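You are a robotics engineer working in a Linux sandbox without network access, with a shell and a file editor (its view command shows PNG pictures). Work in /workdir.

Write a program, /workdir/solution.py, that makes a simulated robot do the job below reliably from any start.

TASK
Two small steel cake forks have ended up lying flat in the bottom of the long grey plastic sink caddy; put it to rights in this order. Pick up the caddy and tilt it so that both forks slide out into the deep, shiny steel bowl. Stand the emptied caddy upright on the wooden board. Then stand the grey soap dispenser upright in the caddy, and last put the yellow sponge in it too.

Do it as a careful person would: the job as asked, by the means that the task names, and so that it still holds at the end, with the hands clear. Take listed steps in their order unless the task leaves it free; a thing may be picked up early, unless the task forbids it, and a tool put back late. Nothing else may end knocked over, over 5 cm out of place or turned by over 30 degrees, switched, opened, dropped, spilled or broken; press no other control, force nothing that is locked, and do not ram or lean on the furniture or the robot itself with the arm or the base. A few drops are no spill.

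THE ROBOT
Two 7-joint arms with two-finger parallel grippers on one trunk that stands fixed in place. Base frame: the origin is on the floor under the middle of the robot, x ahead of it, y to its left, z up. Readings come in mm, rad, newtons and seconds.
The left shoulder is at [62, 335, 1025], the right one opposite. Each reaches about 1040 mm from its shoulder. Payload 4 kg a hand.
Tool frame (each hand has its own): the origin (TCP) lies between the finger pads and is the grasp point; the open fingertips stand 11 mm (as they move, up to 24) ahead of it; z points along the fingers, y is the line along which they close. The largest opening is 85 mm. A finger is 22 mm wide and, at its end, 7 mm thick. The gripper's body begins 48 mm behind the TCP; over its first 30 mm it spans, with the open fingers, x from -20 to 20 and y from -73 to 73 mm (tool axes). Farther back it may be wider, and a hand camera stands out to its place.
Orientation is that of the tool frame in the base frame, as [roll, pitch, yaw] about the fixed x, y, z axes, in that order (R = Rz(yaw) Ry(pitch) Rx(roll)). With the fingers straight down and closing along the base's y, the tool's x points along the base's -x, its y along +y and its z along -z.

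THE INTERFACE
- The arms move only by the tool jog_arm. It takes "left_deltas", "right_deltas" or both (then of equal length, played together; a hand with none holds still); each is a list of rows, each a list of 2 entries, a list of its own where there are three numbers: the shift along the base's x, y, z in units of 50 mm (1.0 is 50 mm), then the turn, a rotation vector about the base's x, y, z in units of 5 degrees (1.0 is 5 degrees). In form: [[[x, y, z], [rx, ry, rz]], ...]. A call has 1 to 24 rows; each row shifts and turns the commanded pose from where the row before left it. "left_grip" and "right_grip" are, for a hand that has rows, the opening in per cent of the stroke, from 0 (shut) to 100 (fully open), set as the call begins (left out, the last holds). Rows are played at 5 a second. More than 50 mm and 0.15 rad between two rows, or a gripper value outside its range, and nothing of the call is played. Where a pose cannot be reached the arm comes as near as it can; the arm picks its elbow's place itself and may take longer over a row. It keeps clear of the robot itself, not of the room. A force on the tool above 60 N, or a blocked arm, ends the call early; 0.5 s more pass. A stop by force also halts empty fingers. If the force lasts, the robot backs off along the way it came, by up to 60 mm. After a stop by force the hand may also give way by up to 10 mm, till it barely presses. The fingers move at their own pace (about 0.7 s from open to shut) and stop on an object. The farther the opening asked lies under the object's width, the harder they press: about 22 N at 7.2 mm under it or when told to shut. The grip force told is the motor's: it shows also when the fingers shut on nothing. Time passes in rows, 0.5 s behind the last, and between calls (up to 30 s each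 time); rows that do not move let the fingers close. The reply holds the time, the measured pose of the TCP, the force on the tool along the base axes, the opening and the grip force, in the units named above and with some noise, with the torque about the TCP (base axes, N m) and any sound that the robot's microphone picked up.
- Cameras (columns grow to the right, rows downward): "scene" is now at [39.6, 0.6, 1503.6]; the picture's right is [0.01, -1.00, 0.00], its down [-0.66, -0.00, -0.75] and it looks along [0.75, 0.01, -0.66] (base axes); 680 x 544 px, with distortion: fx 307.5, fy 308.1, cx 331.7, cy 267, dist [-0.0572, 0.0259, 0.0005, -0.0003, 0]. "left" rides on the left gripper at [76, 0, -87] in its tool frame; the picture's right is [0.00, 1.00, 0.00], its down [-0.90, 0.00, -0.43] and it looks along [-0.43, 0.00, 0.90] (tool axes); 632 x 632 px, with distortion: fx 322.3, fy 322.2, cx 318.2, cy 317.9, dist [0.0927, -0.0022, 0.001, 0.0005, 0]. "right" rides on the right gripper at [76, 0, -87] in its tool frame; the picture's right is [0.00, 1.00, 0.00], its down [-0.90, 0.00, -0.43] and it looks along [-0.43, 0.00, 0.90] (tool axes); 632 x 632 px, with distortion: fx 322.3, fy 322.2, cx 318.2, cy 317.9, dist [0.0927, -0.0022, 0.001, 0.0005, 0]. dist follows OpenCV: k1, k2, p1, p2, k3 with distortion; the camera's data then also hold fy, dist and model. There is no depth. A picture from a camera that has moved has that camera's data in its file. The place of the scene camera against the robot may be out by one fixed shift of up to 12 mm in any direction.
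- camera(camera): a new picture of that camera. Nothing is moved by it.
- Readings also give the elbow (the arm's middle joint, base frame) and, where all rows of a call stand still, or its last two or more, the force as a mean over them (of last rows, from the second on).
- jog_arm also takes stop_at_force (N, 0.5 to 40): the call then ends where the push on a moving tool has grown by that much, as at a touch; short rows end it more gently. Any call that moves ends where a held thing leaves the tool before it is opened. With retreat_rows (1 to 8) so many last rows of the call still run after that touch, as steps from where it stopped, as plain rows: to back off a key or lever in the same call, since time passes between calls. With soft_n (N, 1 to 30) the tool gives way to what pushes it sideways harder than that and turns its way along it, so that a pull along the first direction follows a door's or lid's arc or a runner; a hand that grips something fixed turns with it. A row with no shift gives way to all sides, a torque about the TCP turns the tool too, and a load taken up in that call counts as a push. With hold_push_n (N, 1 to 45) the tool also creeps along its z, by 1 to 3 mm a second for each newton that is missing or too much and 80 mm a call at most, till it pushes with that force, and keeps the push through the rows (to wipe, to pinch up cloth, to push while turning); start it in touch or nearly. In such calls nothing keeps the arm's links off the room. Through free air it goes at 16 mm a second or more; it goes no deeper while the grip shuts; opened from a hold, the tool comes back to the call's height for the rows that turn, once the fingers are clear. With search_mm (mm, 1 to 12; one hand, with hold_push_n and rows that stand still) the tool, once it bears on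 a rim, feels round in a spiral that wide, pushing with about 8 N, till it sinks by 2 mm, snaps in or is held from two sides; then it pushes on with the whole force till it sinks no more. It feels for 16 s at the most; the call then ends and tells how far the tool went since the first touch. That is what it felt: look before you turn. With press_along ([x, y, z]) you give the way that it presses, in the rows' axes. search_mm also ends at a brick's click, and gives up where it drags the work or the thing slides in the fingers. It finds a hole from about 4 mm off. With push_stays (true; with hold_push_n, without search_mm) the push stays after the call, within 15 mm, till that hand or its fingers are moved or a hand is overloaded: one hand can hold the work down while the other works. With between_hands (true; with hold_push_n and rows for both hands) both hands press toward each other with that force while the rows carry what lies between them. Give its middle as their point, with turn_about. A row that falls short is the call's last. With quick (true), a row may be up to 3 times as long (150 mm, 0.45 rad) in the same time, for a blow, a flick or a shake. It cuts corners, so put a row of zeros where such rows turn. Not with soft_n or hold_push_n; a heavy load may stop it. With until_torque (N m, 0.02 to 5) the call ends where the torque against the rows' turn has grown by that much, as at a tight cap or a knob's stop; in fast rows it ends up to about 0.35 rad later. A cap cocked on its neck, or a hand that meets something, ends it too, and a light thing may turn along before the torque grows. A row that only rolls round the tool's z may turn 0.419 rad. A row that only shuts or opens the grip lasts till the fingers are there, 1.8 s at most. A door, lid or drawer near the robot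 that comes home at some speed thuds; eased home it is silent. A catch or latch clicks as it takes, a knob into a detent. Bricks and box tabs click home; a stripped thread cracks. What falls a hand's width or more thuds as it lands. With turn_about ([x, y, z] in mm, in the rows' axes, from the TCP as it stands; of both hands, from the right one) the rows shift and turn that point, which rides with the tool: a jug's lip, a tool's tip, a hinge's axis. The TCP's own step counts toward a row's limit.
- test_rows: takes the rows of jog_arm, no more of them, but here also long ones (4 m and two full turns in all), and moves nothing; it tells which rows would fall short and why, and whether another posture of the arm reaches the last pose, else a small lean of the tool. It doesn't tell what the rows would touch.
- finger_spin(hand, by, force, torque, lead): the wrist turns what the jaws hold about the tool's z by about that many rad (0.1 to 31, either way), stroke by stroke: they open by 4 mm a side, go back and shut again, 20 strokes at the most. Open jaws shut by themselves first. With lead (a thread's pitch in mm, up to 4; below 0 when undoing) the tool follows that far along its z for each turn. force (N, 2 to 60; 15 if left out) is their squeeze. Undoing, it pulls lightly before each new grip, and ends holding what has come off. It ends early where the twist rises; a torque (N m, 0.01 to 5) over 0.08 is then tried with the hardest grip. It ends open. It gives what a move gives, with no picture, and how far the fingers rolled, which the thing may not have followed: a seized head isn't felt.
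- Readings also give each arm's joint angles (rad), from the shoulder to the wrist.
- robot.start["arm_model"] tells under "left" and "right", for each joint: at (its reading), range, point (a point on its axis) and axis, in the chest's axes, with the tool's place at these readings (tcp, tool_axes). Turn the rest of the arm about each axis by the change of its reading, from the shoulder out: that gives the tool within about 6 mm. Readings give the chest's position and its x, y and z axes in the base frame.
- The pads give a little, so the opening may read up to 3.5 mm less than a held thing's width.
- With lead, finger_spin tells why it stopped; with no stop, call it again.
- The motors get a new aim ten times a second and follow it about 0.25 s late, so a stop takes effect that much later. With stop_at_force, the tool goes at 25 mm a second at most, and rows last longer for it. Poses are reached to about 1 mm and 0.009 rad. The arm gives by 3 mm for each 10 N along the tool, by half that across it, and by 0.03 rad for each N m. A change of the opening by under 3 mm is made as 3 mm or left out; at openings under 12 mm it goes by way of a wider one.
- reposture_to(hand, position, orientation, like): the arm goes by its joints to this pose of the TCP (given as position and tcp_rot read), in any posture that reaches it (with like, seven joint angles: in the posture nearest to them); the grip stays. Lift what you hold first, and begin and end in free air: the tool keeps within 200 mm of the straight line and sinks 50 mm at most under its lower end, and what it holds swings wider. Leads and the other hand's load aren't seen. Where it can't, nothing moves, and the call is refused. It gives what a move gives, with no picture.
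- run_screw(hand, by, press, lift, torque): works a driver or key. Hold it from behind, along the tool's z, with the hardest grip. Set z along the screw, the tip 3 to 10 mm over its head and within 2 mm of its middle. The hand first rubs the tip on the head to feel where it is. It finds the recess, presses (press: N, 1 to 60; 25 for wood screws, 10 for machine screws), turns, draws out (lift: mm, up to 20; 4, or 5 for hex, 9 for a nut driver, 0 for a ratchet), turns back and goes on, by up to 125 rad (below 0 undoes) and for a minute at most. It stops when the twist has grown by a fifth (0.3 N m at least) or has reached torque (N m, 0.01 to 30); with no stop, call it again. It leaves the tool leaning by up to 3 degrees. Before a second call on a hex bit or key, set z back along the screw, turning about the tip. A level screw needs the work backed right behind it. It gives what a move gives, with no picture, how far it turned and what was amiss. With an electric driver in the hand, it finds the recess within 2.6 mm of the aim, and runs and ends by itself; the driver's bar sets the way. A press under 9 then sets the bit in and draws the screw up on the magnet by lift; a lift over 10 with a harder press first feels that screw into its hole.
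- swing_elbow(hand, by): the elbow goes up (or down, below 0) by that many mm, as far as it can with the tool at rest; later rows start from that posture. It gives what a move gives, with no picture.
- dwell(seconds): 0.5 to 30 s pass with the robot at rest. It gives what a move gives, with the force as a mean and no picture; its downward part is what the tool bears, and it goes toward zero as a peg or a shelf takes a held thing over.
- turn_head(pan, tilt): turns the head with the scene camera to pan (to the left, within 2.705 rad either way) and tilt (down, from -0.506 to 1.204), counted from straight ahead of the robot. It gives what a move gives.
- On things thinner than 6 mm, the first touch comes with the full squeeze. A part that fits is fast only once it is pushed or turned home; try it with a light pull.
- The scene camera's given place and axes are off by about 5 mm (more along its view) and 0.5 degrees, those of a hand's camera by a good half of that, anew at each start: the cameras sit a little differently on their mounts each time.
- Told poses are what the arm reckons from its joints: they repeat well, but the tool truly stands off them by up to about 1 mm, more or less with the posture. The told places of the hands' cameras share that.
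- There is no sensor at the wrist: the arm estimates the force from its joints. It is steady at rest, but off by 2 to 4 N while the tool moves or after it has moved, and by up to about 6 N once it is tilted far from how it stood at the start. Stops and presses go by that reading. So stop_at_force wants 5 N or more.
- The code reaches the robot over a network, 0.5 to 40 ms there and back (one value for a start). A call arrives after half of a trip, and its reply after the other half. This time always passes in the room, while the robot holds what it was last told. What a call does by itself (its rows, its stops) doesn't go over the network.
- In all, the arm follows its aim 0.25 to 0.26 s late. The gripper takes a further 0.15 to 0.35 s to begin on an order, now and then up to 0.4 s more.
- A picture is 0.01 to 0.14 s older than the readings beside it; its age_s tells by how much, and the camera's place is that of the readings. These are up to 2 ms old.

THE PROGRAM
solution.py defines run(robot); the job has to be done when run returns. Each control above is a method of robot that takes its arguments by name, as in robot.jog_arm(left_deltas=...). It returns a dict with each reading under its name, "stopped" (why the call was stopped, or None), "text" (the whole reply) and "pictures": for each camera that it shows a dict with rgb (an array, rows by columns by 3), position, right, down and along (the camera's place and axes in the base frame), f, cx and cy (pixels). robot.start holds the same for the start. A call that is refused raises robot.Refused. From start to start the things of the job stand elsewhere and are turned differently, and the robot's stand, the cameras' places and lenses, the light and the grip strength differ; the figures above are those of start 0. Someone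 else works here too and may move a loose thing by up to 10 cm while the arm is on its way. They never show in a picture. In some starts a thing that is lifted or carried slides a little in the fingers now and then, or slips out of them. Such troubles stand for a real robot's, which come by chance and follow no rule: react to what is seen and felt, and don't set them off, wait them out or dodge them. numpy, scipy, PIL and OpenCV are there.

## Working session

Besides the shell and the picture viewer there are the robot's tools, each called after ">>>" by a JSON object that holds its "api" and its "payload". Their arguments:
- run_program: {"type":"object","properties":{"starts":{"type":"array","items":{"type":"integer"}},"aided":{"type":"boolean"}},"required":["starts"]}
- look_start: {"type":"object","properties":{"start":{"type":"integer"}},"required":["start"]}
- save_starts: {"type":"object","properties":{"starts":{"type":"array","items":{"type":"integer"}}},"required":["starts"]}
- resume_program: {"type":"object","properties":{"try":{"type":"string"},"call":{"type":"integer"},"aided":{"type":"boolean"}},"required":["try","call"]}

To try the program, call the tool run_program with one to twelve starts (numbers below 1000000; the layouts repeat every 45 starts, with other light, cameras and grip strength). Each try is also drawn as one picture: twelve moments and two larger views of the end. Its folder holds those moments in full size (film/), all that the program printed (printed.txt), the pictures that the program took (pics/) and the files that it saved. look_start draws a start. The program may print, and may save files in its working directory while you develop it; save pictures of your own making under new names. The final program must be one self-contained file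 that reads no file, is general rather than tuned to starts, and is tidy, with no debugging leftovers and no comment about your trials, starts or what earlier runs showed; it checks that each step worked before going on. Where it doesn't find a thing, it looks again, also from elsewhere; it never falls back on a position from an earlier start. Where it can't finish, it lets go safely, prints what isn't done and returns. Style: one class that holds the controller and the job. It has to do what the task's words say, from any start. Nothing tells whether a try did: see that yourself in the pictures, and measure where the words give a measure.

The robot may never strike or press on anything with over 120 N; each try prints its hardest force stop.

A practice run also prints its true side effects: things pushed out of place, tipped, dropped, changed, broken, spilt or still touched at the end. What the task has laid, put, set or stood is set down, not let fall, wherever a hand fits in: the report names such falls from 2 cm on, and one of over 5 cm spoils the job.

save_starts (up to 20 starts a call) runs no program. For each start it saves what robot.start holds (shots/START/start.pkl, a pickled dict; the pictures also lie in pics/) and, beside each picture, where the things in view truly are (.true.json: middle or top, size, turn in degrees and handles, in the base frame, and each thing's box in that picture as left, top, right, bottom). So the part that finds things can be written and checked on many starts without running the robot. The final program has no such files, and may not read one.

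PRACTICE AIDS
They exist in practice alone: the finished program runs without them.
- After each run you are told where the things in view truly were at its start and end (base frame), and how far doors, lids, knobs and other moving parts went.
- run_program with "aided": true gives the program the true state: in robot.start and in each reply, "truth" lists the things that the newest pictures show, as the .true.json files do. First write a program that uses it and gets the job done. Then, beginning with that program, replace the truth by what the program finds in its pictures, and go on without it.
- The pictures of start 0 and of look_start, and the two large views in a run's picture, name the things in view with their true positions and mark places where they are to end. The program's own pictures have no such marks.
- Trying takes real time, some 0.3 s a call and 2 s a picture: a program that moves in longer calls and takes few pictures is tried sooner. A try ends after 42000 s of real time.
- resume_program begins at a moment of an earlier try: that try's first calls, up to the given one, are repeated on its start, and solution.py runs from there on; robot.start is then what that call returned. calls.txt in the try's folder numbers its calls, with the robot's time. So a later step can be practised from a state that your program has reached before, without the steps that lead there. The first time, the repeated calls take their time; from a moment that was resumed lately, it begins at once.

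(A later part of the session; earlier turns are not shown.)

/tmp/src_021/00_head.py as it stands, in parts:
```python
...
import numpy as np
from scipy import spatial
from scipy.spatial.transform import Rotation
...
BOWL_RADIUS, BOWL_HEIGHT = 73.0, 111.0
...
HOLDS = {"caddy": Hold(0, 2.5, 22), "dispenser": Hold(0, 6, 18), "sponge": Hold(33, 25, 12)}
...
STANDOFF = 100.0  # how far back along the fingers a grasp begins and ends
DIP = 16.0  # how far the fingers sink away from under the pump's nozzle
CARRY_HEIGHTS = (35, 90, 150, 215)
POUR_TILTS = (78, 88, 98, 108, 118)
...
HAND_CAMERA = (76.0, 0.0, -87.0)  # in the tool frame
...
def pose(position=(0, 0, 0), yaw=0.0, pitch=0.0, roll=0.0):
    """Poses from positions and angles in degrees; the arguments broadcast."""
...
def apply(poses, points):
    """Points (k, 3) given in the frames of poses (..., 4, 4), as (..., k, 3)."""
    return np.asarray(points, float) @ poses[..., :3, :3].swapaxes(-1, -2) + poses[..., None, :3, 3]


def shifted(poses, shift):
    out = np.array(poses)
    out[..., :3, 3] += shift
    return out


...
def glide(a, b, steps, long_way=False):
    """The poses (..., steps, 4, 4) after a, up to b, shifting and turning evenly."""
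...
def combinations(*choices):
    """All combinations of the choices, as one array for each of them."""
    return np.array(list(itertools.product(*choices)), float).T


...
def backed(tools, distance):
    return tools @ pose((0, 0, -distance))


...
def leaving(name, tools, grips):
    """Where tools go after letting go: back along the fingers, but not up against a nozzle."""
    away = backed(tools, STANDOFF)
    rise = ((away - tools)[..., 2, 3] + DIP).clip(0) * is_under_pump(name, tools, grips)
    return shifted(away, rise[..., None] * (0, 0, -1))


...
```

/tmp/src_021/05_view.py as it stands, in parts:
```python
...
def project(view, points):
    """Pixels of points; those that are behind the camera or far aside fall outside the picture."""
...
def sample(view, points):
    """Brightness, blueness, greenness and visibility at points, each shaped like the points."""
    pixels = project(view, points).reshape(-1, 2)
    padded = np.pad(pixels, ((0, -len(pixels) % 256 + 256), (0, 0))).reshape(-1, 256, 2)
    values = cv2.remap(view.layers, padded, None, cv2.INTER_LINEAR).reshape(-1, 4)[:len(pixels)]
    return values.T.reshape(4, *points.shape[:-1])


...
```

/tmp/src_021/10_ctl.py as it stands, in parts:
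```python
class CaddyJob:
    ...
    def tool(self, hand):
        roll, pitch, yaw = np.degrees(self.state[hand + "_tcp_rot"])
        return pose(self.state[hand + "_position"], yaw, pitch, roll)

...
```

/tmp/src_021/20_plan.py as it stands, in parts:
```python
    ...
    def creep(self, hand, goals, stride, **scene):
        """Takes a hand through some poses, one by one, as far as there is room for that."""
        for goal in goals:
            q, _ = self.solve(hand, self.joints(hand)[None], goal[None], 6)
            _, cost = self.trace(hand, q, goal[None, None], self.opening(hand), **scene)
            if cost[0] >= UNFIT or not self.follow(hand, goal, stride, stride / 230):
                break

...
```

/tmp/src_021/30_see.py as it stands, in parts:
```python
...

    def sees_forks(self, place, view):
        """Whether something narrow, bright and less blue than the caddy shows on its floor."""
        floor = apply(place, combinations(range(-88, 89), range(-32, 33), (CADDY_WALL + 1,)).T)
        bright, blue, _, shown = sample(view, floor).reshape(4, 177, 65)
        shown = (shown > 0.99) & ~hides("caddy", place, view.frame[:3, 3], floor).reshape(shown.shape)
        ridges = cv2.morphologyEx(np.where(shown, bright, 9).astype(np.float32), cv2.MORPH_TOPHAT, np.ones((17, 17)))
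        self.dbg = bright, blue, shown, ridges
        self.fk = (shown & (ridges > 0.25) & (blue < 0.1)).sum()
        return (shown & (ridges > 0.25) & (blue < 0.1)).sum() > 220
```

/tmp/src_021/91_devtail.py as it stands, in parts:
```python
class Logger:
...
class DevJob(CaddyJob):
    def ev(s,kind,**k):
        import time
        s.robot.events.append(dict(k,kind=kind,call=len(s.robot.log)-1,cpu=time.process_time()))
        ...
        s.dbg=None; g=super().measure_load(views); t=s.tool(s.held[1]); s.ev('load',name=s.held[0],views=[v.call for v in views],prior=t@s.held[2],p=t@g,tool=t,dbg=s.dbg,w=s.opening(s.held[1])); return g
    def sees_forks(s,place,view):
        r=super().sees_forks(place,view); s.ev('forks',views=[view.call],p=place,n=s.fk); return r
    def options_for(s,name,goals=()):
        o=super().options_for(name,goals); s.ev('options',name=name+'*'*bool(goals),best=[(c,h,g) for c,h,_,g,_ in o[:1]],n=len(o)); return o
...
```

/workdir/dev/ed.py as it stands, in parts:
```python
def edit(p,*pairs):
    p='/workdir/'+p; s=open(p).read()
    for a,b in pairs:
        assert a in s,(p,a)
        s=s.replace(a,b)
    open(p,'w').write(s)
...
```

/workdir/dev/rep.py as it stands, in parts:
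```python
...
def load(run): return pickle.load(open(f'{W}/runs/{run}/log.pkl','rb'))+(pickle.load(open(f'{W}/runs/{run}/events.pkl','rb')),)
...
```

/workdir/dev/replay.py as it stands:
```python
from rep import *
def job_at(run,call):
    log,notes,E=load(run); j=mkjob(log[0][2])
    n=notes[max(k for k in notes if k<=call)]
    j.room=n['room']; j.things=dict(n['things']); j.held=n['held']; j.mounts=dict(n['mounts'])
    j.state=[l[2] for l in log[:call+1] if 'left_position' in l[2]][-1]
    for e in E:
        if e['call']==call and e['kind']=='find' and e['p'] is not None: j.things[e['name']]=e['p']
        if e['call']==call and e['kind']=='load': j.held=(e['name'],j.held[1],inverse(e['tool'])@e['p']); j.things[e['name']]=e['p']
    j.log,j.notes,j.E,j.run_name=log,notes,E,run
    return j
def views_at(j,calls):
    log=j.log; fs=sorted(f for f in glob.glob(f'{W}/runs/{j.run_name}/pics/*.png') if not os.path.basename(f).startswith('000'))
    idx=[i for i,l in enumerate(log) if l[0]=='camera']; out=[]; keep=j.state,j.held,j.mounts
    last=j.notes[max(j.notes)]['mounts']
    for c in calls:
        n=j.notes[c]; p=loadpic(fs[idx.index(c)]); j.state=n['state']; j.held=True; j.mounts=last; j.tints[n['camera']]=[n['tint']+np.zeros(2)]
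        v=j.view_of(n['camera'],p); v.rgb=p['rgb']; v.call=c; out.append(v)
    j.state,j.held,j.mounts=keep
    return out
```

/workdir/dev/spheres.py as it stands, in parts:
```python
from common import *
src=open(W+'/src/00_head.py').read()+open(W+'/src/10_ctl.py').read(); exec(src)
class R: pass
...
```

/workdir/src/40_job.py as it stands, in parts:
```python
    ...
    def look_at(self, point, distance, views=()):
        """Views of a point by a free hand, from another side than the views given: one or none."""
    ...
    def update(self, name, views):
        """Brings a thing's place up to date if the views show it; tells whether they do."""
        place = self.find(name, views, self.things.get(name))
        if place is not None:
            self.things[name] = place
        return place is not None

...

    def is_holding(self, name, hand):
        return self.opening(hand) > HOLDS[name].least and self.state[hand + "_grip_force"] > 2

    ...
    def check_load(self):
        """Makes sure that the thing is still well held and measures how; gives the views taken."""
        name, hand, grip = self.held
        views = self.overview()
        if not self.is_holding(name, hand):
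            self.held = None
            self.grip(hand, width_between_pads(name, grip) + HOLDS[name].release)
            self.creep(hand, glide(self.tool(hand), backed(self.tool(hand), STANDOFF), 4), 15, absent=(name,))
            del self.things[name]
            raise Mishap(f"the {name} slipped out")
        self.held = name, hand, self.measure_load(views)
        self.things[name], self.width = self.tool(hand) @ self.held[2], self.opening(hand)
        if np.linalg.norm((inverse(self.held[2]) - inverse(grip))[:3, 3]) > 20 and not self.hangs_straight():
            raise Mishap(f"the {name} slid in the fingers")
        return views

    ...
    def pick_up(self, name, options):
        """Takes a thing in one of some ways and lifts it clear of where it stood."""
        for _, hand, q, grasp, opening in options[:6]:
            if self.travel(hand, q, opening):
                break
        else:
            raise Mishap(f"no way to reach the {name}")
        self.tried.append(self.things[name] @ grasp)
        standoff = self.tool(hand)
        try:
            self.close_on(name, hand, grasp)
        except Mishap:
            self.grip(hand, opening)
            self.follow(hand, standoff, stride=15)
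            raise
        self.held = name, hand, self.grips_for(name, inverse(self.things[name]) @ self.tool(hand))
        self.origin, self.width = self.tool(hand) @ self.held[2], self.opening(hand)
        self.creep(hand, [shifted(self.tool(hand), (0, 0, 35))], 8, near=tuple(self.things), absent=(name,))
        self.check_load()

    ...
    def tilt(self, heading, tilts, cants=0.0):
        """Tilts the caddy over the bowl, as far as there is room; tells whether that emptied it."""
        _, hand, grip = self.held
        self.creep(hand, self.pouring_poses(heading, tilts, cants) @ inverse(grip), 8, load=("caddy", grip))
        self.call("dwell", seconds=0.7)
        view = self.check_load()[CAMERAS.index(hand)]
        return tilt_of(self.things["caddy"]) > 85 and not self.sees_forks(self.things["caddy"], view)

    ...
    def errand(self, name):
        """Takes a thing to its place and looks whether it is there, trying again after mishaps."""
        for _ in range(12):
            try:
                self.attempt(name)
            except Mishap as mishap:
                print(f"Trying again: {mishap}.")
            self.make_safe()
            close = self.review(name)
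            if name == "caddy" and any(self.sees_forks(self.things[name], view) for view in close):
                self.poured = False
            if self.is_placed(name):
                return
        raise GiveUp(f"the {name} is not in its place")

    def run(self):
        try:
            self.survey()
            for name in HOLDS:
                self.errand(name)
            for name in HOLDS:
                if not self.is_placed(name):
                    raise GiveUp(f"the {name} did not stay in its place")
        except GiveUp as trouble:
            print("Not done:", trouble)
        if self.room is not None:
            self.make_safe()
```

>>> {"api": "run_program", "payload": {"starts": [108,109,110,111,113,114], "aided": true}}

```text
start 108: the program ran to its end; ended at 416 s after 245 calls; force stops 0; side effects: none; picture: runs/021_start108/film.png
truly, at the start (base frame, mm): sink caddy middle [859.0, -35.0, 927.0], turned -41.0 degrees; small steel mixing bowl middle [679.0, 126.0, 956.0], turned -136.0 degrees; cake fork middle [869.0, -24.0, 907.0], turned -41.0 degrees; cake fork middle [850.0, -45.0, 907.0], turned -41.0 degrees; sandwich board middle [617.0, -218.0, 906.0], turned -4.0 degrees; washing-up liquid dispenser middle [904.0, 399.0, 962.0], turned -55.0 degrees; sink caddy top [859.0, -35.0, 906.0], turned -41.0 degrees; dish sponge middle [827.0, -191.0, 915.0]
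truly, at the end (base frame, mm): sink caddy middle [622.0, -216.0, 939.0], turned -3.0 degrees; small steel mixing bowl middle [679.0, 126.0, 956.0], turned -136.0 degrees; cake fork middle [671.0, 78.0, 967.0], turned -122.0 degrees; cake fork middle [662.0, 118.0, 954.0], turned -114.0 degrees; sandwich board middle [617.0, -218.0, 906.0], turned -4.0 degrees; washing-up liquid dispenser middle [566.0, -212.0, 980.0], turned -52.0 degrees; sink caddy top [622.0, -216.0, 918.0], turned -3.0 degrees; dish sponge middle [669.0, -218.0, 933.0]; soap pump middle [554.0, -222.0, 1072.0], slid to -0.0 (shut 0.0, open 14.0); blue dish cloth middle [252.0, 559.0, 916.0], its own corners [[170.0, 519.0, 901.0], [274.0, 482.0, 902.0], [372.0, 554.0, 901.0], [201.0, 667.0, 924.0]], 51% lying open; water glass middle [580.0, -453.0, 963.0], turned -20.0 degrees; black patterned coffee cup middle [377.0, -641.0, 931.0], turned -26.0 degrees; tap spout middle [675.0, 533.0, 1117.0], turned to 0.0 degrees (shut -35.0, open 50.0); glass water jug middle [572.0, -580.0, 1008.0], turned -155.0 degrees; black patterned coffee saucer middle [370.0, -638.0, 908.0], turned -45.0 degrees
truly, parts that move: tap spout turns from -35 (shut) to 50 (open) degrees: 0 at the start, 0 to 0 on the way, 0 at the end; kitchen tap lever turns from 0 (shut) to 48 (open) degrees: -0 at the start, -0 to -0 on the way, -0 at the end; soap pump slides from 0 (shut) to 14 (open) mm: -0 at the start, -0 to -0 on the way, -0 at the end; corner drawer slides from 0 (shut) to 379 (open) mm: 0 at the start, 0 to 0 on the way, 0 at the end; glass wall cupboard door turns from 0 (shut) to 92 (open) degrees: 0 at the start, 0 to 0 on the way, 0 at the end; plate wall cupboard door turns from 0 (shut) to 92 (open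) degrees: 0 at the start, 0 to 0 on the way, 0 at the end
STAGED topple -127
Trying again: the dispenser slipped out.
STOPPED 139 jog_arm stopped in row 5 (left hand): the held thing left the tool; the comman
Trying again: the dispenser slipped out.

start 109: the program ran to its end; ended at 421 s after 228 calls; force stops 0; side effects: none; picture: runs/021_start109/film.png
truly, at the start (base frame, mm): sink caddy middle [926.0, -19.0, 927.0], turned -43.0 degrees; small steel mixing bowl middle [682.0, 140.0, 956.0], turned -13.0 degrees; cake fork middle [935.0, -9.0, 907.0], turned -43.0 degrees; sandwich board middle [625.0, -253.0, 906.0], turned -60.0 degrees; washing-up liquid dispenser middle [818.0, 531.0, 962.0], turned -115.0 degrees; sink caddy top [926.0, -19.0, 906.0], turned -43.0 degrees; dish sponge middle [827.0, -191.0, 915.0]
truly, at the end (base frame, mm): sink caddy middle [624.0, -254.0, 939.0], turned -61.0 degrees; small steel mixing bowl middle [682.0, 140.0, 956.0], turned -13.0 degrees; cake fork middle [675.0, 156.0, 953.0], turned 105.0 degrees; cake fork middle [673.0, 152.0, 953.0], turned 113.0 degrees; sandwich board middle [625.0, -253.0, 906.0], turned -60.0 degrees; washing-up liquid dispenser middle [797.0, 603.0, 963.0], turned -136.0 degrees; sink caddy top [624.0, -254.0, 918.0], turned -61.0 degrees; dish sponge middle [827.0, -191.0, 915.0]; blue dish cloth middle [252.0, 559.0, 916.0], its own corners [[170.0, 519.0, 901.0], [274.0, 482.0, 902.0], [372.0, 554.0, 901.0], [201.0, 667.0, 924.0]], 51% lying open; water glass middle [580.0, -453.0, 963.0], turned -20.0 degrees; black patterned coffee cup middle [377.0, -641.0, 931.0], turned -26.0 degrees; tap spout middle [674.0, 534.0, 1117.0], turned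 to -0.5 degrees (shut -35.0, open 50.0); glass water jug middle [572.0, -580.0, 1008.0], turned -155.0 degrees; black patterned coffee saucer middle [370.0, -638.0, 908.0], turned -45.0 degrees
truly, parts that move: tap spout turns from -35 (shut) to 50 (open) degrees: 0 at the start, -0.5 to 0 on the way, -0.5 at the end; soap pump slides from 0 (shut) to 14 (open) mm: -0 at the start, -0 to -0 on the way, -0 at the end; kitchen tap lever turns from 0 (shut) to 48 (open) degrees: -0 at the start, -0 to -0 on the way, -0 at the end; corner drawer slides from 0 (shut) to 379 (open) mm: 0 at the start, 0 to 0 on the way, 0 at the end
STAGED topple 31
Trying again: the dispenser slipped out.
STOPPED 109 reposture_to stopped (left hand): the arm was blocked (hand on something outside); 
Trying again: no way to reach the dispenser.
Trying again: no way to reach the dispenser.
Trying again: no way to reach the dispenser.
Trying again: no way to reach the dispenser.
Trying again: no way to reach the dispenser.
Trying again: no way to reach the dispenser.
Trying again: no way to reach the dispenser.
Trying again: no way to reach the dispenser.
Trying again: no way to reach the dispenser.
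Trying again: no way to reach the dispenser.
Trying again: no way to reach the dispenser.
Not done: the dispenser is not in its place

start 110: the program ran to its end; ended at 333 s after 195 calls; force stops 0; side effects: none; picture: runs/021_start110/film.png
truly, at the start (base frame, mm): sink caddy middle [837.0, -40.0, 927.0], turned -132.0 degrees; small steel mixing bowl middle [681.0, 125.0, 956.0], turned -57.0 degrees; cake fork middle [847.0, -50.0, 907.0], turned -132.0 degrees; sandwich board middle [637.0, -254.0, 906.0], turned 49.0 degrees; washing-up liquid dispenser middle [812.0, 286.0, 962.0], turned 37.0 degrees; dish sponge middle [827.0, -191.0, 915.0]
truly, at the end (base frame, mm): sink caddy middle [642.0, -255.0, 939.0], turned -131.0 degrees; small steel mixing bowl middle [681.0, 125.0, 956.0], turned -57.0 degrees; cake fork middle [667.0, 138.0, 953.0], turned -64.0 degrees; cake fork middle [676.0, 160.0, 961.0], turned -121.0 degrees; sandwich board middle [637.0, -254.0, 906.0], turned 49.0 degrees; washing-up liquid dispenser middle [606.0, -300.0, 980.0], turned -1.0 degrees; sink caddy top [642.0, -255.0, 918.0], turned -131.0 degrees; dish sponge middle [663.0, -234.0, 933.0]; soap pump middle [606.0, -315.0, 1072.0], slid to -0.0 (shut 0.0, open 14.0); blue dish cloth middle [252.0, 559.0, 916.0], its own corners [[170.0, 519.0, 901.0], [274.0, 482.0, 902.0], [372.0, 554.0, 901.0], [201.0, 667.0, 924.0]], 51% lying open; water glass middle [580.0, -453.0, 963.0], turned -20.0 degrees; black patterned coffee cup middle [377.0, -641.0, 931.0], turned -26.0 degrees; tap spout middle [675.0, 533.0, 1117.0], turned to 0.0 degrees (shut -35.0, open 50.0); glass water jug middle [572.0, -580.0, 1008.0], turned -155.0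 degrees; black patterned coffee saucer middle [370.0, -638.0, 908.0], turned -45.0 degrees; hob spark button middle [127.0, 658.0, 964.0], slid to -0.0 (shut 0.0, open 3.0)
truly, parts that move: tap spout turns from -35 (shut) to 50 (open) degrees: 0 at the start, 0 to 0 on the way, 0 at the end; hob spark button slides from 0 (shut) to 3 (open) mm: -0 at the start, -0 to -0 on the way, -0 at the end; kitchen tap lever turns from 0 (shut) to 48 (open) degrees: -0 at the start, -0 to -0 on the way, -0 at the end; soap pump slides from 0 (shut) to 14 (open) mm: -0 at the start, -0 to -0 on the way, -0 at the end; corner drawer slides from 0 (shut) to 379 (open) mm: 0 at the start, 0 to 0 on the way, 0 at the end; front left hob knob turns from 0 (shut) to 160 (open) degrees: 0 at the start, 0 to 0 on the way, 0 at the end
STAGED topple -72
Trying again: the dispenser slipped out.

start 111: the program ran to its end; ended at 359 s after 203 calls; force stops 0; side effects: none; picture: runs/021_start111/film.png
truly, at the start (base frame, mm): sink caddy middle [905.0, -4.0, 927.0], turned 128.0 degrees; small steel mixing bowl middle [656.0, 133.0, 956.0], turned 21.0 degrees; cake fork middle [916.0, 5.0, 907.0], turned 128.0 degrees; sandwich board middle [583.0, -222.0, 906.0], turned -33.0 degrees; washing-up liquid dispenser middle [866.0, 415.0, 963.0], turned -85.0 degrees; sink caddy top [905.0, -4.0, 906.0], turned 128.0 degrees; dish sponge middle [827.0, -191.0, 915.0]
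truly, at the end (base frame, mm): sink caddy middle [580.0, -226.0, 939.0], turned 147.0 degrees; small steel mixing bowl middle [656.0, 133.0, 956.0], turned 21.0 degrees; cake fork middle [623.0, 163.0, 965.0], turned -29.0 degrees; cake fork middle [625.0, 110.0, 962.0], turned 36.0 degrees; sandwich board middle [583.0, -222.0, 906.0], turned -33.0 degrees; washing-up liquid dispenser middle [531.0, -195.0, 980.0], turned -138.0 degrees; sink caddy top [580.0, -226.0, 918.0], turned 147.0 degrees; dish sponge middle [604.0, -243.0, 933.0]; soap pump middle [521.0, -184.0, 1072.0], slid to -0.0 (shut 0.0, open 14.0); blue dish cloth middle [252.0, 559.0, 916.0], its own corners [[170.0, 519.0, 901.0], [274.0, 482.0, 902.0], [372.0, 554.0, 901.0], [201.0, 667.0, 924.0]], 51% lying open; water glass middle [580.0, -453.0, 963.0], turned -20.0 degrees; black patterned coffee cup middle [377.0, -641.0, 931.0], turned -26.0 degrees; tap spout middle [675.0, 533.0, 1117.0], turned to 0.0 degrees (shut -35.0, open 50.0); glass water jug middle [572.0, -580.0, 1008.0], turned -155.0 degrees; black patterned coffee saucer middle [370.0, -638.0, 908.0], turned -45.0 degrees
truly, parts that move: tap spout turns from -35 (shut) to 50 (open) degrees: 0 at the start, 0 to 0 on the way, 0 at the end; kitchen tap lever turns from 0 (shut) to 48 (open) degrees: -0 at the start, -0 to -0 on the way, -0 at the end; soap pump slides from 0 (shut) to 14 (open) mm: -0 at the start, -0 to -0 on the way, -0 at the end; corner drawer slides from 0 (shut) to 379 (open) mm: 0 at the start, 0 to 0 on the way, 0 at the end; glass wall cupboard door turns from 0 (shut) to 92 (open) degrees: 0 at the start, 0 to 0 on the way, 0 at the end
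STAGED topple 127
Trying again: the dispenser slipped out.

start 113: the program ran to its end; ended at 285 s after 154 calls; force stops 0; side effects: soap bottle tipped; soap bottle on the floor; soap bottle was dropped, not set down; picture: runs/021_start113/film.png
truly, at the start (base frame, mm): sink caddy middle [841.0, -46.0, 927.0], turned -132.0 degrees; small steel mixing bowl middle [646.0, 135.0, 956.0], turned 151.0 degrees; cake fork middle [851.0, -55.0, 907.0], turned -132.0 degrees; sandwich board middle [602.0, -202.0, 906.0], turned 45.0 degrees; washing-up liquid dispenser middle [849.0, 334.0, 962.0], turned -178.0 degrees; sink caddy top [841.0, -46.0, 906.0], turned -132.0 degrees; dish sponge middle [827.0, -191.0, 915.0]
truly, at the end (base frame, mm): sink caddy middle [603.0, -200.0, 939.0], turned -136.0 degrees; small steel mixing bowl middle [646.0, 135.0, 956.0], turned 151.0 degrees; cake fork middle [687.0, 155.0, 965.0], turned -145.0 degrees; cake fork middle [661.0, 171.0, 963.0], turned -120.0 degrees; sandwich board middle [602.0, -202.0, 906.0], turned 45.0 degrees; washing-up liquid dispenser middle [369.0, 68.0, 34.0], turned 6.0 degrees; sink caddy top [603.0, -200.0, 918.0], turned -136.0 degrees; dish sponge middle [827.0, -191.0, 915.0]; blue dish cloth middle [252.0, 559.0, 916.0], its own corners [[170.0, 519.0, 901.0], [274.0, 482.0, 902.0], [372.0, 554.0, 901.0], [201.0, 667.0, 924.0]], 51% lying open; water glass middle [580.0, -453.0, 963.0], turned -20.0 degrees; black patterned coffee cup middle [377.0, -641.0, 931.0], turned -26.0 degrees; tap spout middle [675.0, 533.0, 1117.0], turned to 0.0 degrees (shut -35.0, open 50.0); glass water jug middle [572.0, -580.0, 1008.0], turned -155.0 degrees; black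 patterned coffee saucer middle [370.0, -638.0, 908.0], turned -45.0 degrees; hob spark button middle [127.0, 658.0, 964.0], slid to -0.0 (shut 0.0, open 3.0)
truly, parts that move: tap spout turns from -35 (shut) to 50 (open) degrees: 0 at the start, 0 to 0 on the way, 0 at the end; hob spark button slides from 0 (shut) to 3 (open) mm: -0 at the start, -0 to -0 on the way, -0 at the end; soap pump slides from 0 (shut) to 14 (open) mm: -0 at the start, -0 to -0 on the way, -0 at the end; kitchen tap lever turns from 0 (shut) to 48 (open) degrees: -0 at the start, -0 to -0 on the way, -0 at the end; front left hob knob turns from 0 (shut) to 160 (open) degrees: 0 at the start, 0 to 0 on the way, 0 at the end; back left hob knob turns from 0 (shut) to 160 (open) degrees: 0 at the start, 0 to 0 on the way, 0 at the end; corner drawer slides from 0 (shut) to 379 (open) mm: 0 at the start, 0 to 0 on the way, 0 at the end
STAGED topple -19
Trying again: the dispenser slipped out.
Not done: cannot find the dispenser

start 114: the program ran to its end; ended at 356 s after 210 calls; force stops 0; side effects: none; picture: runs/021_start114/film.png
truly, at the start (base frame, mm): sink caddy middle [537.0, -591.0, 927.0], turned 131.0 degrees; small steel mixing bowl middle [467.0, -328.0, 956.0], turned 169.0 degrees; cake fork middle [526.0, -600.0, 907.0], turned 131.0 degrees; cake fork middle [548.0, -582.0, 907.0], turned 131.0 degrees; sandwich board middle [200.0, -577.0, 906.0], turned -172.0 degrees; washing-up liquid dispenser middle [916.0, -378.0, 962.0], turned -77.0 degrees; sink caddy top [537.0, -591.0, 906.0], turned 131.0 degrees; dish sponge middle [400.0, -720.0, 915.0]; hob spark button middle [505.0, 375.0, 964.0], slid to -0.0 (shut 0.0, open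 3.0); front left hob knob middle [585.0, 375.0, 970.0], turned to 0.0 degrees (shut 0.0, open 160.0); blue dish cloth middle [524.0, 217.0, 916.0], its own corners [[437.0, 247.0, 901.0], [485.0, 147.0, 902.0], [604.0, 129.0, 901.0], [564.0, 329.0, 924.0]], 51% lying open; steel soup pot lid middle [605.0, 555.0, 1089.0], turned -90.0 degrees; back left hob knob middle [670.0, 375.0, 970.0], turned to 0.0 degrees (shut 0.0, open 160.0); steel soup pot middle [605.0, 555.0, 1027.0], turned -90.0 degrees; hob drawer middle [626.0, 379.0, 764.0], slid to 0.0 (shut 0.0, open 379.0)
truly, at the end (base frame, mm): sink caddy middle [205.0, -578.0, 939.0], turned 8.0 degrees; small steel mixing bowl middle [466.0, -327.0, 956.0], turned 169.0 degrees; cake fork middle [474.0, -342.0, 951.0], turned 109.0 degrees; cake fork middle [499.0, -336.0, 958.0], turned 128.0 degrees; sandwich board middle [200.0, -577.0, 906.0], turned -172.0 degrees; washing-up liquid dispenser middle [151.0, -589.0, 980.0], turned 0.0 degrees; sink caddy top [205.0, -578.0, 918.0], turned 8.0 degrees; dish sponge middle [233.0, -574.0, 933.0]; hob spark button middle [505.0, 375.0, 964.0], slid to -0.0 (shut 0.0, open 3.0); soap pump middle [151.0, -604.0, 1072.0], slid to -0.0 (shut 0.0, open 14.0); front left hob knob middle [585.0, 375.0, 970.0], turned to 0.0 degrees (shut 0.0, open 160.0); steel soup pot lid middle [605.0, 555.0, 1089.0], turned -90.0 degrees; steel soup pot middle [605.0, 555.0, 1027.0], turned -90.0 degrees; blue dish cloth middle [524.0, 217.0, 916.0], its own corners [[437.0, 247.0, 901.0], [485.0, 147.0, 902.0], [604.0, 129.0, 901.0], [564.0, 329.0, 924.0]], 51% lying open; back left hob knob middle [670.0, 375.0, 970.0], turned to 0.0 degrees (shut 0.0, open 160.0)
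truly, parts that move: hob spark button slides from 0 (shut) to 3 (open) mm: -0 at the start, -0 to -0 on the way, -0 at the end; front left hob knob turns from 0 (shut) to 160 (open) degrees: 0 at the start, 0 to 0 on the way, 0 at the end; back left hob knob turns from 0 (shut) to 160 (open) degrees: 0 at the start, 0 to 0 on the way, 0 at the end; hob drawer slides from 0 (shut) to 379 (open) mm: 0 at the start, 0 to 0 on the way, 0 at the end; tap spout turns from -35 (shut) to 50 (open) degrees: 0 at the start, 0 to 0 on the way, 0 at the end; soap pump slides from 0 (shut) to 14 (open) mm: -0 at the start, -0 to -0 on the way, -0 at the end; kitchen tap lever turns from 0 (shut) to 48 (open) degrees: -0 at the start, -0 to -0 on the way, -0 at the end; corner drawer slides from 0 (shut) to 379 (open) mm: 0 at the start, 0 to 0 on the way, 0 at the end
STAGED topple 44
Trying again: the dispenser slipped out.
```

```bash
cd /workdir/dev; export OMP_NUM_THREADS=1; cat t_disp.py; python t_disp.py 021_start113 84 112 | cut -c1-170; python t_disp.py 021_start109 88 125 | cut -c1-170
```

```text
from replay import *
run=sys.argv[1]; a,b=int(sys.argv[2]),int(sys.argv[3]); j=job_at(run,b); log=j.log; nm=NAMES[sys.argv[4]] if len(sys.argv)>4 else NAMES['dispenser']
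for i in range(a,b+1):
    n,k,r=log[i]
    if n=='camera' or 'left_position' not in r: continue
    h=k.get('hand') or ('left' if 'left_deltas' in k else 'right'); f=lambda p:apply(inverse(j.room),[p])[0].round().astype(int)
    print(i,n[:7],h[0],r['time_s'],'tcp',f(r[h+'_position']),'w',r[h+'_grip_width'],'F',r[h+'_force'],r.get('heard',''),(r['stopped'] or '')[28:50],[(f(t['centre']).tolist(),t['tilt'],round(t['yaw']-yaw_of(j.room))) for t in r.get('truth',[]) if t['name']==nm and 'centre' in t])
84 repostu l 157.9 tcp [ 252   92 1132] w 76.0 F [-1.0, 0.2, -1.9]   [([390, 114, 962], 0, -223)]
85 repostu l 160.2 tcp [ 308  146 1022] w 76.0 F [0.3, 1.7, -1.3]   [([390, 114, 962], 0, -223)]
86 jog_arm l 160.9 tcp [ 306  146 1022] w 76.0 F [-0.1, 1.1, -3.0]   [([390, 114, 962], 0, -223)]
88 jog_arm l 162.6 tcp [357 126 992] w 76.0 F [0.9, 0.5, -2.8]   [([390, 114, 962], 0, -223)]
90 jog_arm l 165.1 tcp [390 115 971] w 76.0 F [-0.3, 0.6, -1.6]   [([390, 114, 962], 0, -223)]
91 jog_arm l 167.0 tcp [389 115 972] w 54.7 F [-0.2, 0.4, -1.5]   [([389, 115, 963], 0, -223)]
92 jog_arm l 168.5 tcp [ 390  115 1007] w 54.7 F [1.1, 1.7, -4.3]   [([391, 115, 997], 0, -223)]
96 jog_arm l 170.6 tcp [417 105 993] w 54.7 F [0.2, 2.0, -2.9]   [([413, 106, 984], 24, 135)]
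97 jog_arm l 172.5 tcp [417 106 992] w 84.7 F [-0.2, 0.7, -1.7]   [([397, 112, 965], 5, -225)]
101 jog_arm l 174.4 tcp [417 106 992] w 74.9 F [-0.3, 0.7, -2.5]   [([397, 112, 965], 5, -225)]
102 jog_arm l 175.3 tcp [ 403  112 1011] w 74.9 F [0.7, 1.6, -2.2]   [([372, 114, 972], 15, -225)]
103 jog_arm l 176.3 tcp [ 391  116 1034] w 74.9 F [0.4, 0.9, -4.0]   [([375, 118, 995], 5, -224)]
104 jog_arm l 177.2 tcp [ 375  122 1052] w 74.9 F [-0.7, 0.6, -4.4]   [([349, 124, 1012], 12, -224)]
105 jog_arm l 178.2 tcp [ 362  127 1073] w 74.9 F [-1.6, 0.0, -3.3]   [([339, 130, 1034], 10, -224)]
106 jog_arm l 179.9 tcp [ 363  127 1073] w 85.1 F [-0.9, 2.2, -2.7]   [([339, 129, 1034], 11, -224)]
107 repostu l 182.2 tcp [ 110    0 1287] w 85.1 F [-0.1, -0.4, -3.7]   [([80, 28, 1229], 8, 102)]
108 repostu l 184.3 tcp [-256   65 1338] w 85.1 F [-0.7, 4.0, -1.4]   [([-262, 105, 1269], 5, 66)]
109 repostu l 186.8 tcp [ -85  113 1354] w 85.1 F [-1.4, 1.5, -0.2] thud, thud  [([-128, 259, 34], 89, -222)]
110 repostu l 189.2 tcp [  42  289 1305] w 85.1 F [-1.1, 1.7, -0.7]   [([-137, 267, 34], 90, -39)]
111 repostu l 191.8 tcp [  21  522 1240] w 85.1 F [0.0, 2.4, -0.5]   [([-137, 267, 34], 90, -39)]
112 repostu l 195.0 tcp [ 186  288 1184] w 85.1 F [-1.4, 2.1, -1.4]   [([-137, 267, 34], 90, -39)]
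88 repostu l 160.3 tcp [ 355  110 1123] w 59.9 F [2.8, -5.5, -2.6]   [([504, 275, 962], 0, -160)]
89 repostu l 162.4 tcp [ 410  150 1112] w 59.9 F [1.6, -5.4, -1.4]   [([504, 275, 962], 0, -160)]
90 repostu l 164.5 tcp [ 421  242 1058] w 59.9 F [0.7, -4.8, -2.3]   [([504, 275, 962], 0, -160)]
91 jog_arm l 165.2 tcp [ 422  243 1058] w 59.9 F [0.8, -4.6, -2.6]   [([504, 275, 962], 0, -160)]
93 jog_arm l 166.7 tcp [ 471  263 1038] w 59.9 F [0.1, -4.6, -3.8]   [([504, 275, 962], 0, -160)]
95 jog_arm l 169.4 tcp [ 507  277 1024] w 59.9 F [0.1, -5.4, -2.2]   [([504, 275, 962], 0, -160)]
96 jog_arm l 171.5 tcp [ 507  277 1024] w 25.2 F [0.6, -5.0, -2.4]   [([504, 275, 963], 0, -160)]
97 jog_arm l 173.1 tcp [ 507  277 1059] w 23.7 F [0.6, -4.5, -5.4]   [([504, 275, 996], 0, -160)]
101 jog_arm l 175.0 tcp [ 549  300 1040] w 23.7 F [0.4, -7.4, -3.1]   [([529, 287, 981], 18, -160)]
102 jog_arm l 177.2 tcp [ 551  303 1040] w 84.4 F [0.3, -2.8, -1.1]   [([542, 341, 966], 8, -180)]
106 jog_arm l 179.5 tcp [ 544  297 1042] w 42.9 F [-4.9, -13.8, 1.1]   [([545, 310, 965], 6, -155)]
107 jog_arm l 180.5 tcp [ 533  297 1055] w 42.2 F [1.1, -3.1, -3.5]   [([540, 320, 968], 13, -164)]
108 jog_arm l 182.4 tcp [ 534  297 1057] w 85.1 F [1.6, -3.1, -0.6]   [([541, 340, 963], 1, -177)]
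109 repostu l 184.2 tcp [ 554  309 1135] w 83.2 F [10.6, -6.7, 6.2]   was blocked (hand on  [([540, 341, 963], 0, -181)]
110 repostu l 187.0 tcp [ 384  -11 1165] w 85.1 F [2.6, -4.7, -2.8]   [([540, 341, 963], 0, -181)]
111 repostu l 188.9 tcp [  14 -229 1174] w 85.1 F [5.1, -4.7, -1.9]   [([540, 341, 963], 0, -181)]
112 repostu l 191.2 tcp [  95 -132 1286] w 85.1 F [3.8, -4.0, -1.0]   [([540, 341, 963], 0, -181)]
113 repostu l 194.3 tcp [ 175   66 1300] w 85.1 F [4.5, -3.8, -0.2]   [([540, 341, 963], 0, -181)]
114 repostu l 196.6 tcp [ 167  325 1275] w 85.1 F [2.2, -3.6, -1.0]   [([540, 341, 963], 0, -181)]
115 repostu l 198.8 tcp [  17  522 1240] w 85.1 F [4.6, -2.8, -0.2]   [([540, 341, 963], 0, -181)]
116 repostu l 203.3 tcp [ 180  263 1187] w 85.1 F [1.5, -4.5, 0.0]   [([540, 341, 963], 0, -181)]
117 repostu l 208.3 tcp [ 326  228 1105] w 85.1 F [-0.4, -3.4, -1.3]   [([540, 341, 963], 0, -181)]
119 repostu l 211.2 tcp [ 177  258 1120] w 85.1 F [1.3, -2.8, 0.8]   [([540, 341, 963], 0, -181)]
120 repostu l 214.1 tcp [  -9  301 1161] w 85.1 F [1.4, -1.5, 0.3]   [([540, 341, 963], 0, -181)]
121 repostu l 216.3 tcp [  37  429 1208] w 85.1 F [3.3, -3.2, 0.2]   [([540, 341, 963], 0, -181)]
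122 repostu l 218.6 tcp [  18  522 1240] w 85.1 F [2.5, -4.2, -0.1]   [([540, 341, 963], 0, -181)]
```

```bash
cd /workdir/dev; export OMP_NUM_THREADS=1; python - <<'E'
from ed import *
edit('src/40_job.py',("""            self.creep(hand, glide(self.tool(hand), backed(self.tool(hand), STANDOFF), 4), 15, absent=(name,))
""","""            away = leaving(name, self.tool(hand), grip @ pose((0, 0, -LIFT)))
            self.creep(hand, glide(self.tool(hand), away, 4), 15, absent=(name,))
"""),("shifted(self.tool(hand), (0, 0, 35))], 8","shifted(self.tool(hand), (0, 0, LIFT))], 8"))
edit('src/00_head.py',("CARRY_HEIGHTS = (35, 90, 150, 215)","LIFT = 35  # how far a thing is raised before its hold is checked\nCARRY_HEIGHTS = (LIFT, 90, 150, 215)"))
E
cd ..; ./build.sh dev; cd dev; cat > t_bw.py <<'E'
from replay import *
tiles=[[],[]]
for r in sorted(glob.glob(W+'/runs/019*')):
    run=os.path.basename(r); log,notes,E=load(run); j=job_at(run,max(notes)); fk=[e['call'] for e in E if e['kind']=='forks'][0]
    for after in (0,1):
        cs=[c for c,n in notes.items() if n['camera']!='scene' and not n['held'] and (c>fk)==after]
        b=notes[max(cs)]['things'].get('bowl',j.things['bowl']); p=apply(b,[(0,0,111)])[0]
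        def steep(c):
            st=notes[c]['state']; j.state=st; T=j.tool(notes[c]['camera']); e=apply(T,[HAND_CAMERA])[0]; d=p-e; ax=T[:3,:3]@(-.43,0,.9)
            return -d[2]/np.linalg.norm(d)-np.linalg.norm(d)/2000-(d@ax/np.linalg.norm(d)<.75)
        c=max(cs,key=steep); v=views_at(j,[c])[0]
        g=apply(b,combinations(np.linspace(-90,90,300),np.linspace(-90,90,300),(111,)).T); px=project(v,g).reshape(300,300,2)
        tiles[after].append(cv2.remap(v.rgb,px,None,cv2.INTER_CUBIC))
cv2.imwrite(W+'/pics/z.png',np.vstack([np.hstack(t[k:k+5]) for k in (0,5) for t in tiles])[...,::-1])
E
python t_bw.py
```

```text
(no output)
```

View /workdir/pics/z.png

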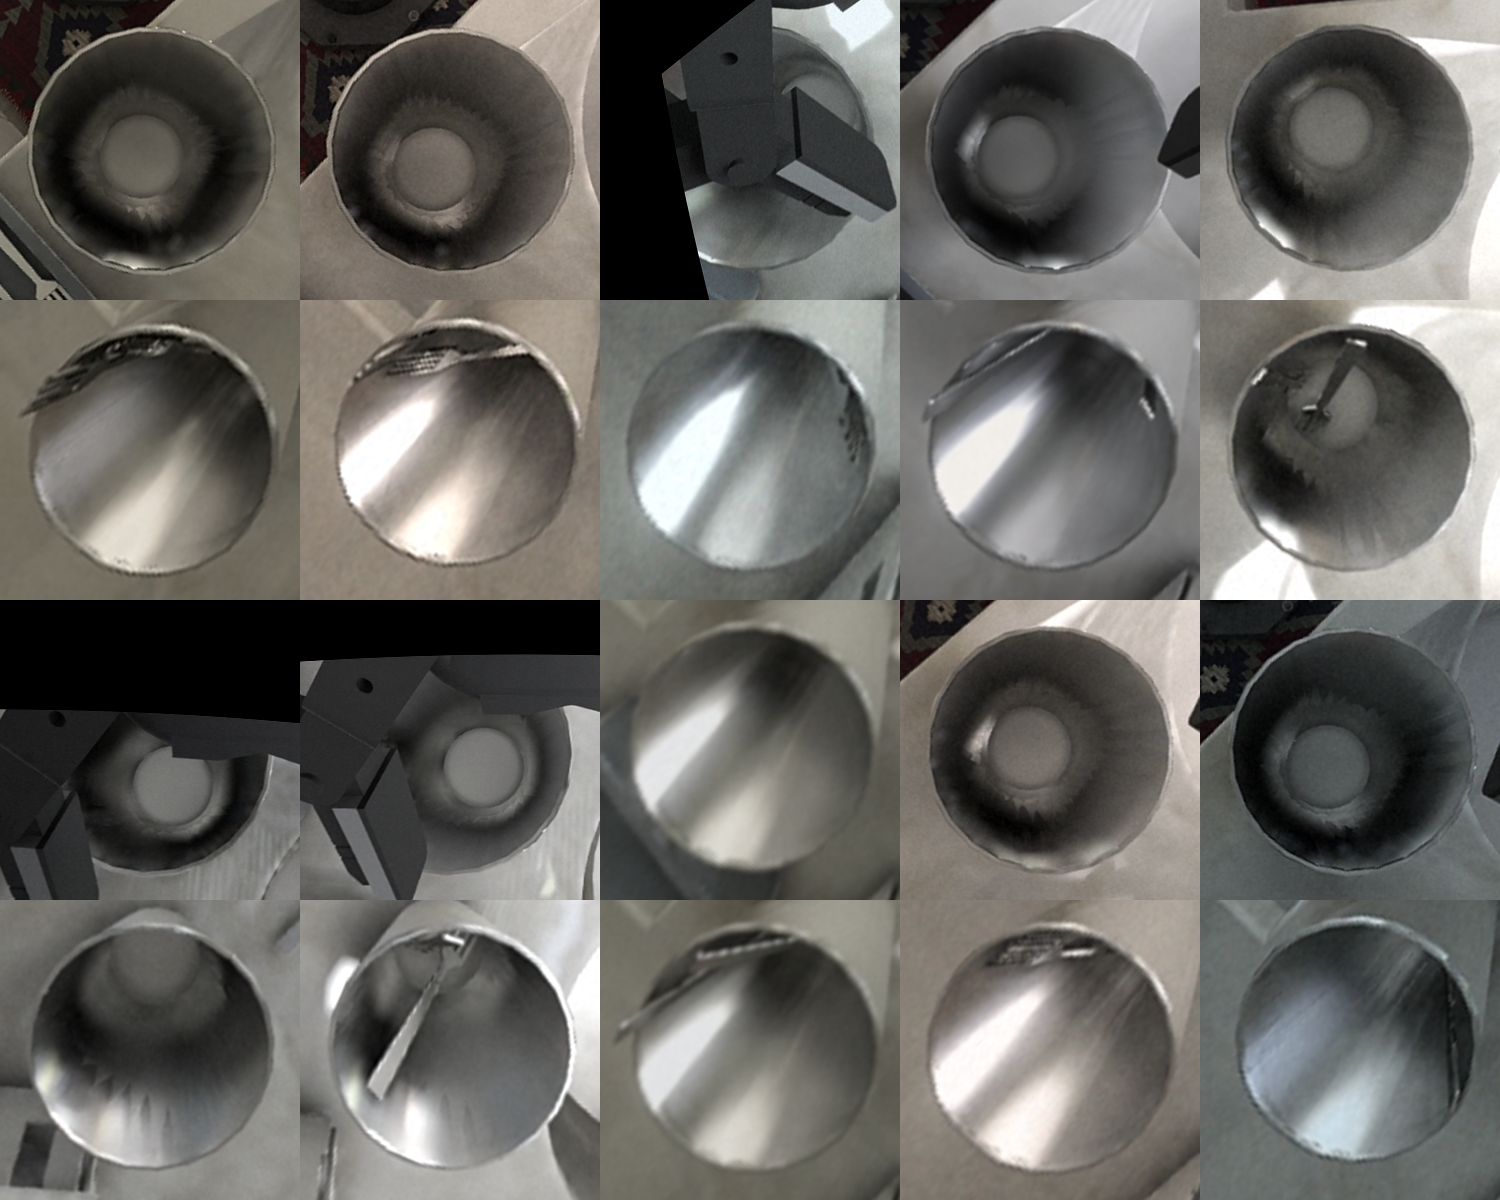

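```bash
cd /workdir/dev; export OMP_NUM_THREADS=1; python - <<'E'
from ed import *
s=open('/workdir/src/30_see.py').read()
s=s.replace("def sees_forks(self, place, view):","def caddy_shows_forks(self, view):").replace("""        floor = apply(place, combinations(range(-88""","""        place = self.things["caddy"]
        floor = apply(place, combinations(range(-88""")
s=s.replace("""        self.dbg = bright, blue, shown, ridges
        self.fk = (shown & (ridges > 0.25) & (blue < 0.1)).sum()
""","""        self.dbg = (shown & (ridges > 0.25) & (blue < 0.1)).sum()
""")
s+='''
    def bowl_shows_forks(self, view):
        """Whether something narrow shows against the smooth inside of the bowl."""
        mouth = combinations(range(-72, 73), range(-72, 73), (BOWL_HEIGHT,)).T
        bright, _, _, shown = sample(view, apply(self.things["bowl"], mouth)).reshape(4, 145, 145)
        inside = (shown > 0.99) & (np.hypot(*mouth.T[:2]).reshape(shown.shape) < 66)
        self.dbg = (inside & (np.abs(bright - ndimage.median_filter(bright, 11)) > 0.2)).sum()
        return (inside & (np.abs(bright - ndimage.median_filter(bright, 11)) > 0.2)).sum() > 100
'''
open('/workdir/src/30_see.py','w').write(s)
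edit('src/00_head.py',("from scipy import spatial","from scipy import ndimage, spatial"))
edit('src/40_job.py',('self.sees_forks(self.things["caddy"], view)','self.caddy_shows_forks(view)'),('self.sees_forks(self.things[name], view)','self.caddy_shows_forks(view)'),
("""    def is_holding(self""",'''    def check_bowl(self):
        """Looks into the bowl, from up to three sides, for the forks."""
        views = []
        for _ in range(3):
            views += self.look_at(apply(self.things["bowl"], [(0, 0, BOWL_HEIGHT)])[0], 260, views)
            if views and self.update("bowl", views) and self.bowl_shows_forks(views[-1]):
                return
        print("Not done: the caddy is empty, but no fork shows in the bowl.")

    def is_holding(self'''),
("""            for name in HOLDS:
                self.errand(name)
""","""            self.errand("caddy")
            self.check_bowl()
            self.errand("dispenser")
            self.errand("sponge")
"""))
edit('src/91_devtail.py',("""    def sees_forks(s,place,view):
        r=super().sees_forks(place,view); s.ev('forks',views=[view.call],p=place,n=s.fk); return r
""","""    def caddy_shows_forks(s,view):
        r=super().caddy_shows_forks(view); s.ev('forks',views=[view.call],p=s.things['caddy'],n=s.dbg); return r
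    def bowl_shows_forks(s,view):
        r=super().bowl_shows_forks(view); s.ev('bowl',views=[view.call],n=s.dbg,poured=s.poured); return r
"""))
E
cd ..; cat > src/92_mishaps.py <<'E'

class MishapJob(DevJob):
    """Also looks into the empty bowl, for comparison."""
    def survey(s):
        super().survey(); v=s.look_at(apply(s.things["bowl"], [(0, 0, BOWL_HEIGHT)])[0], 260)
        if v and s.update('bowl',v): s.bowl_shows_forks(v[0])
def run(robot):
    import pickle
    L=Logger(robot); job=MishapJob(L)
    try: job.run()
    finally:
        pickle.dump((L.log,L.notes),open('log.pkl','wb')); pickle.dump(L.events,open('events.pkl','wb'))
E
./build.sh test; cp -r src /tmp/src_022; python -c "import solution"; grep -rn sees_forks src
```

```text
src/30_aided.py:32:    def sees_forks(self,place,views):
```

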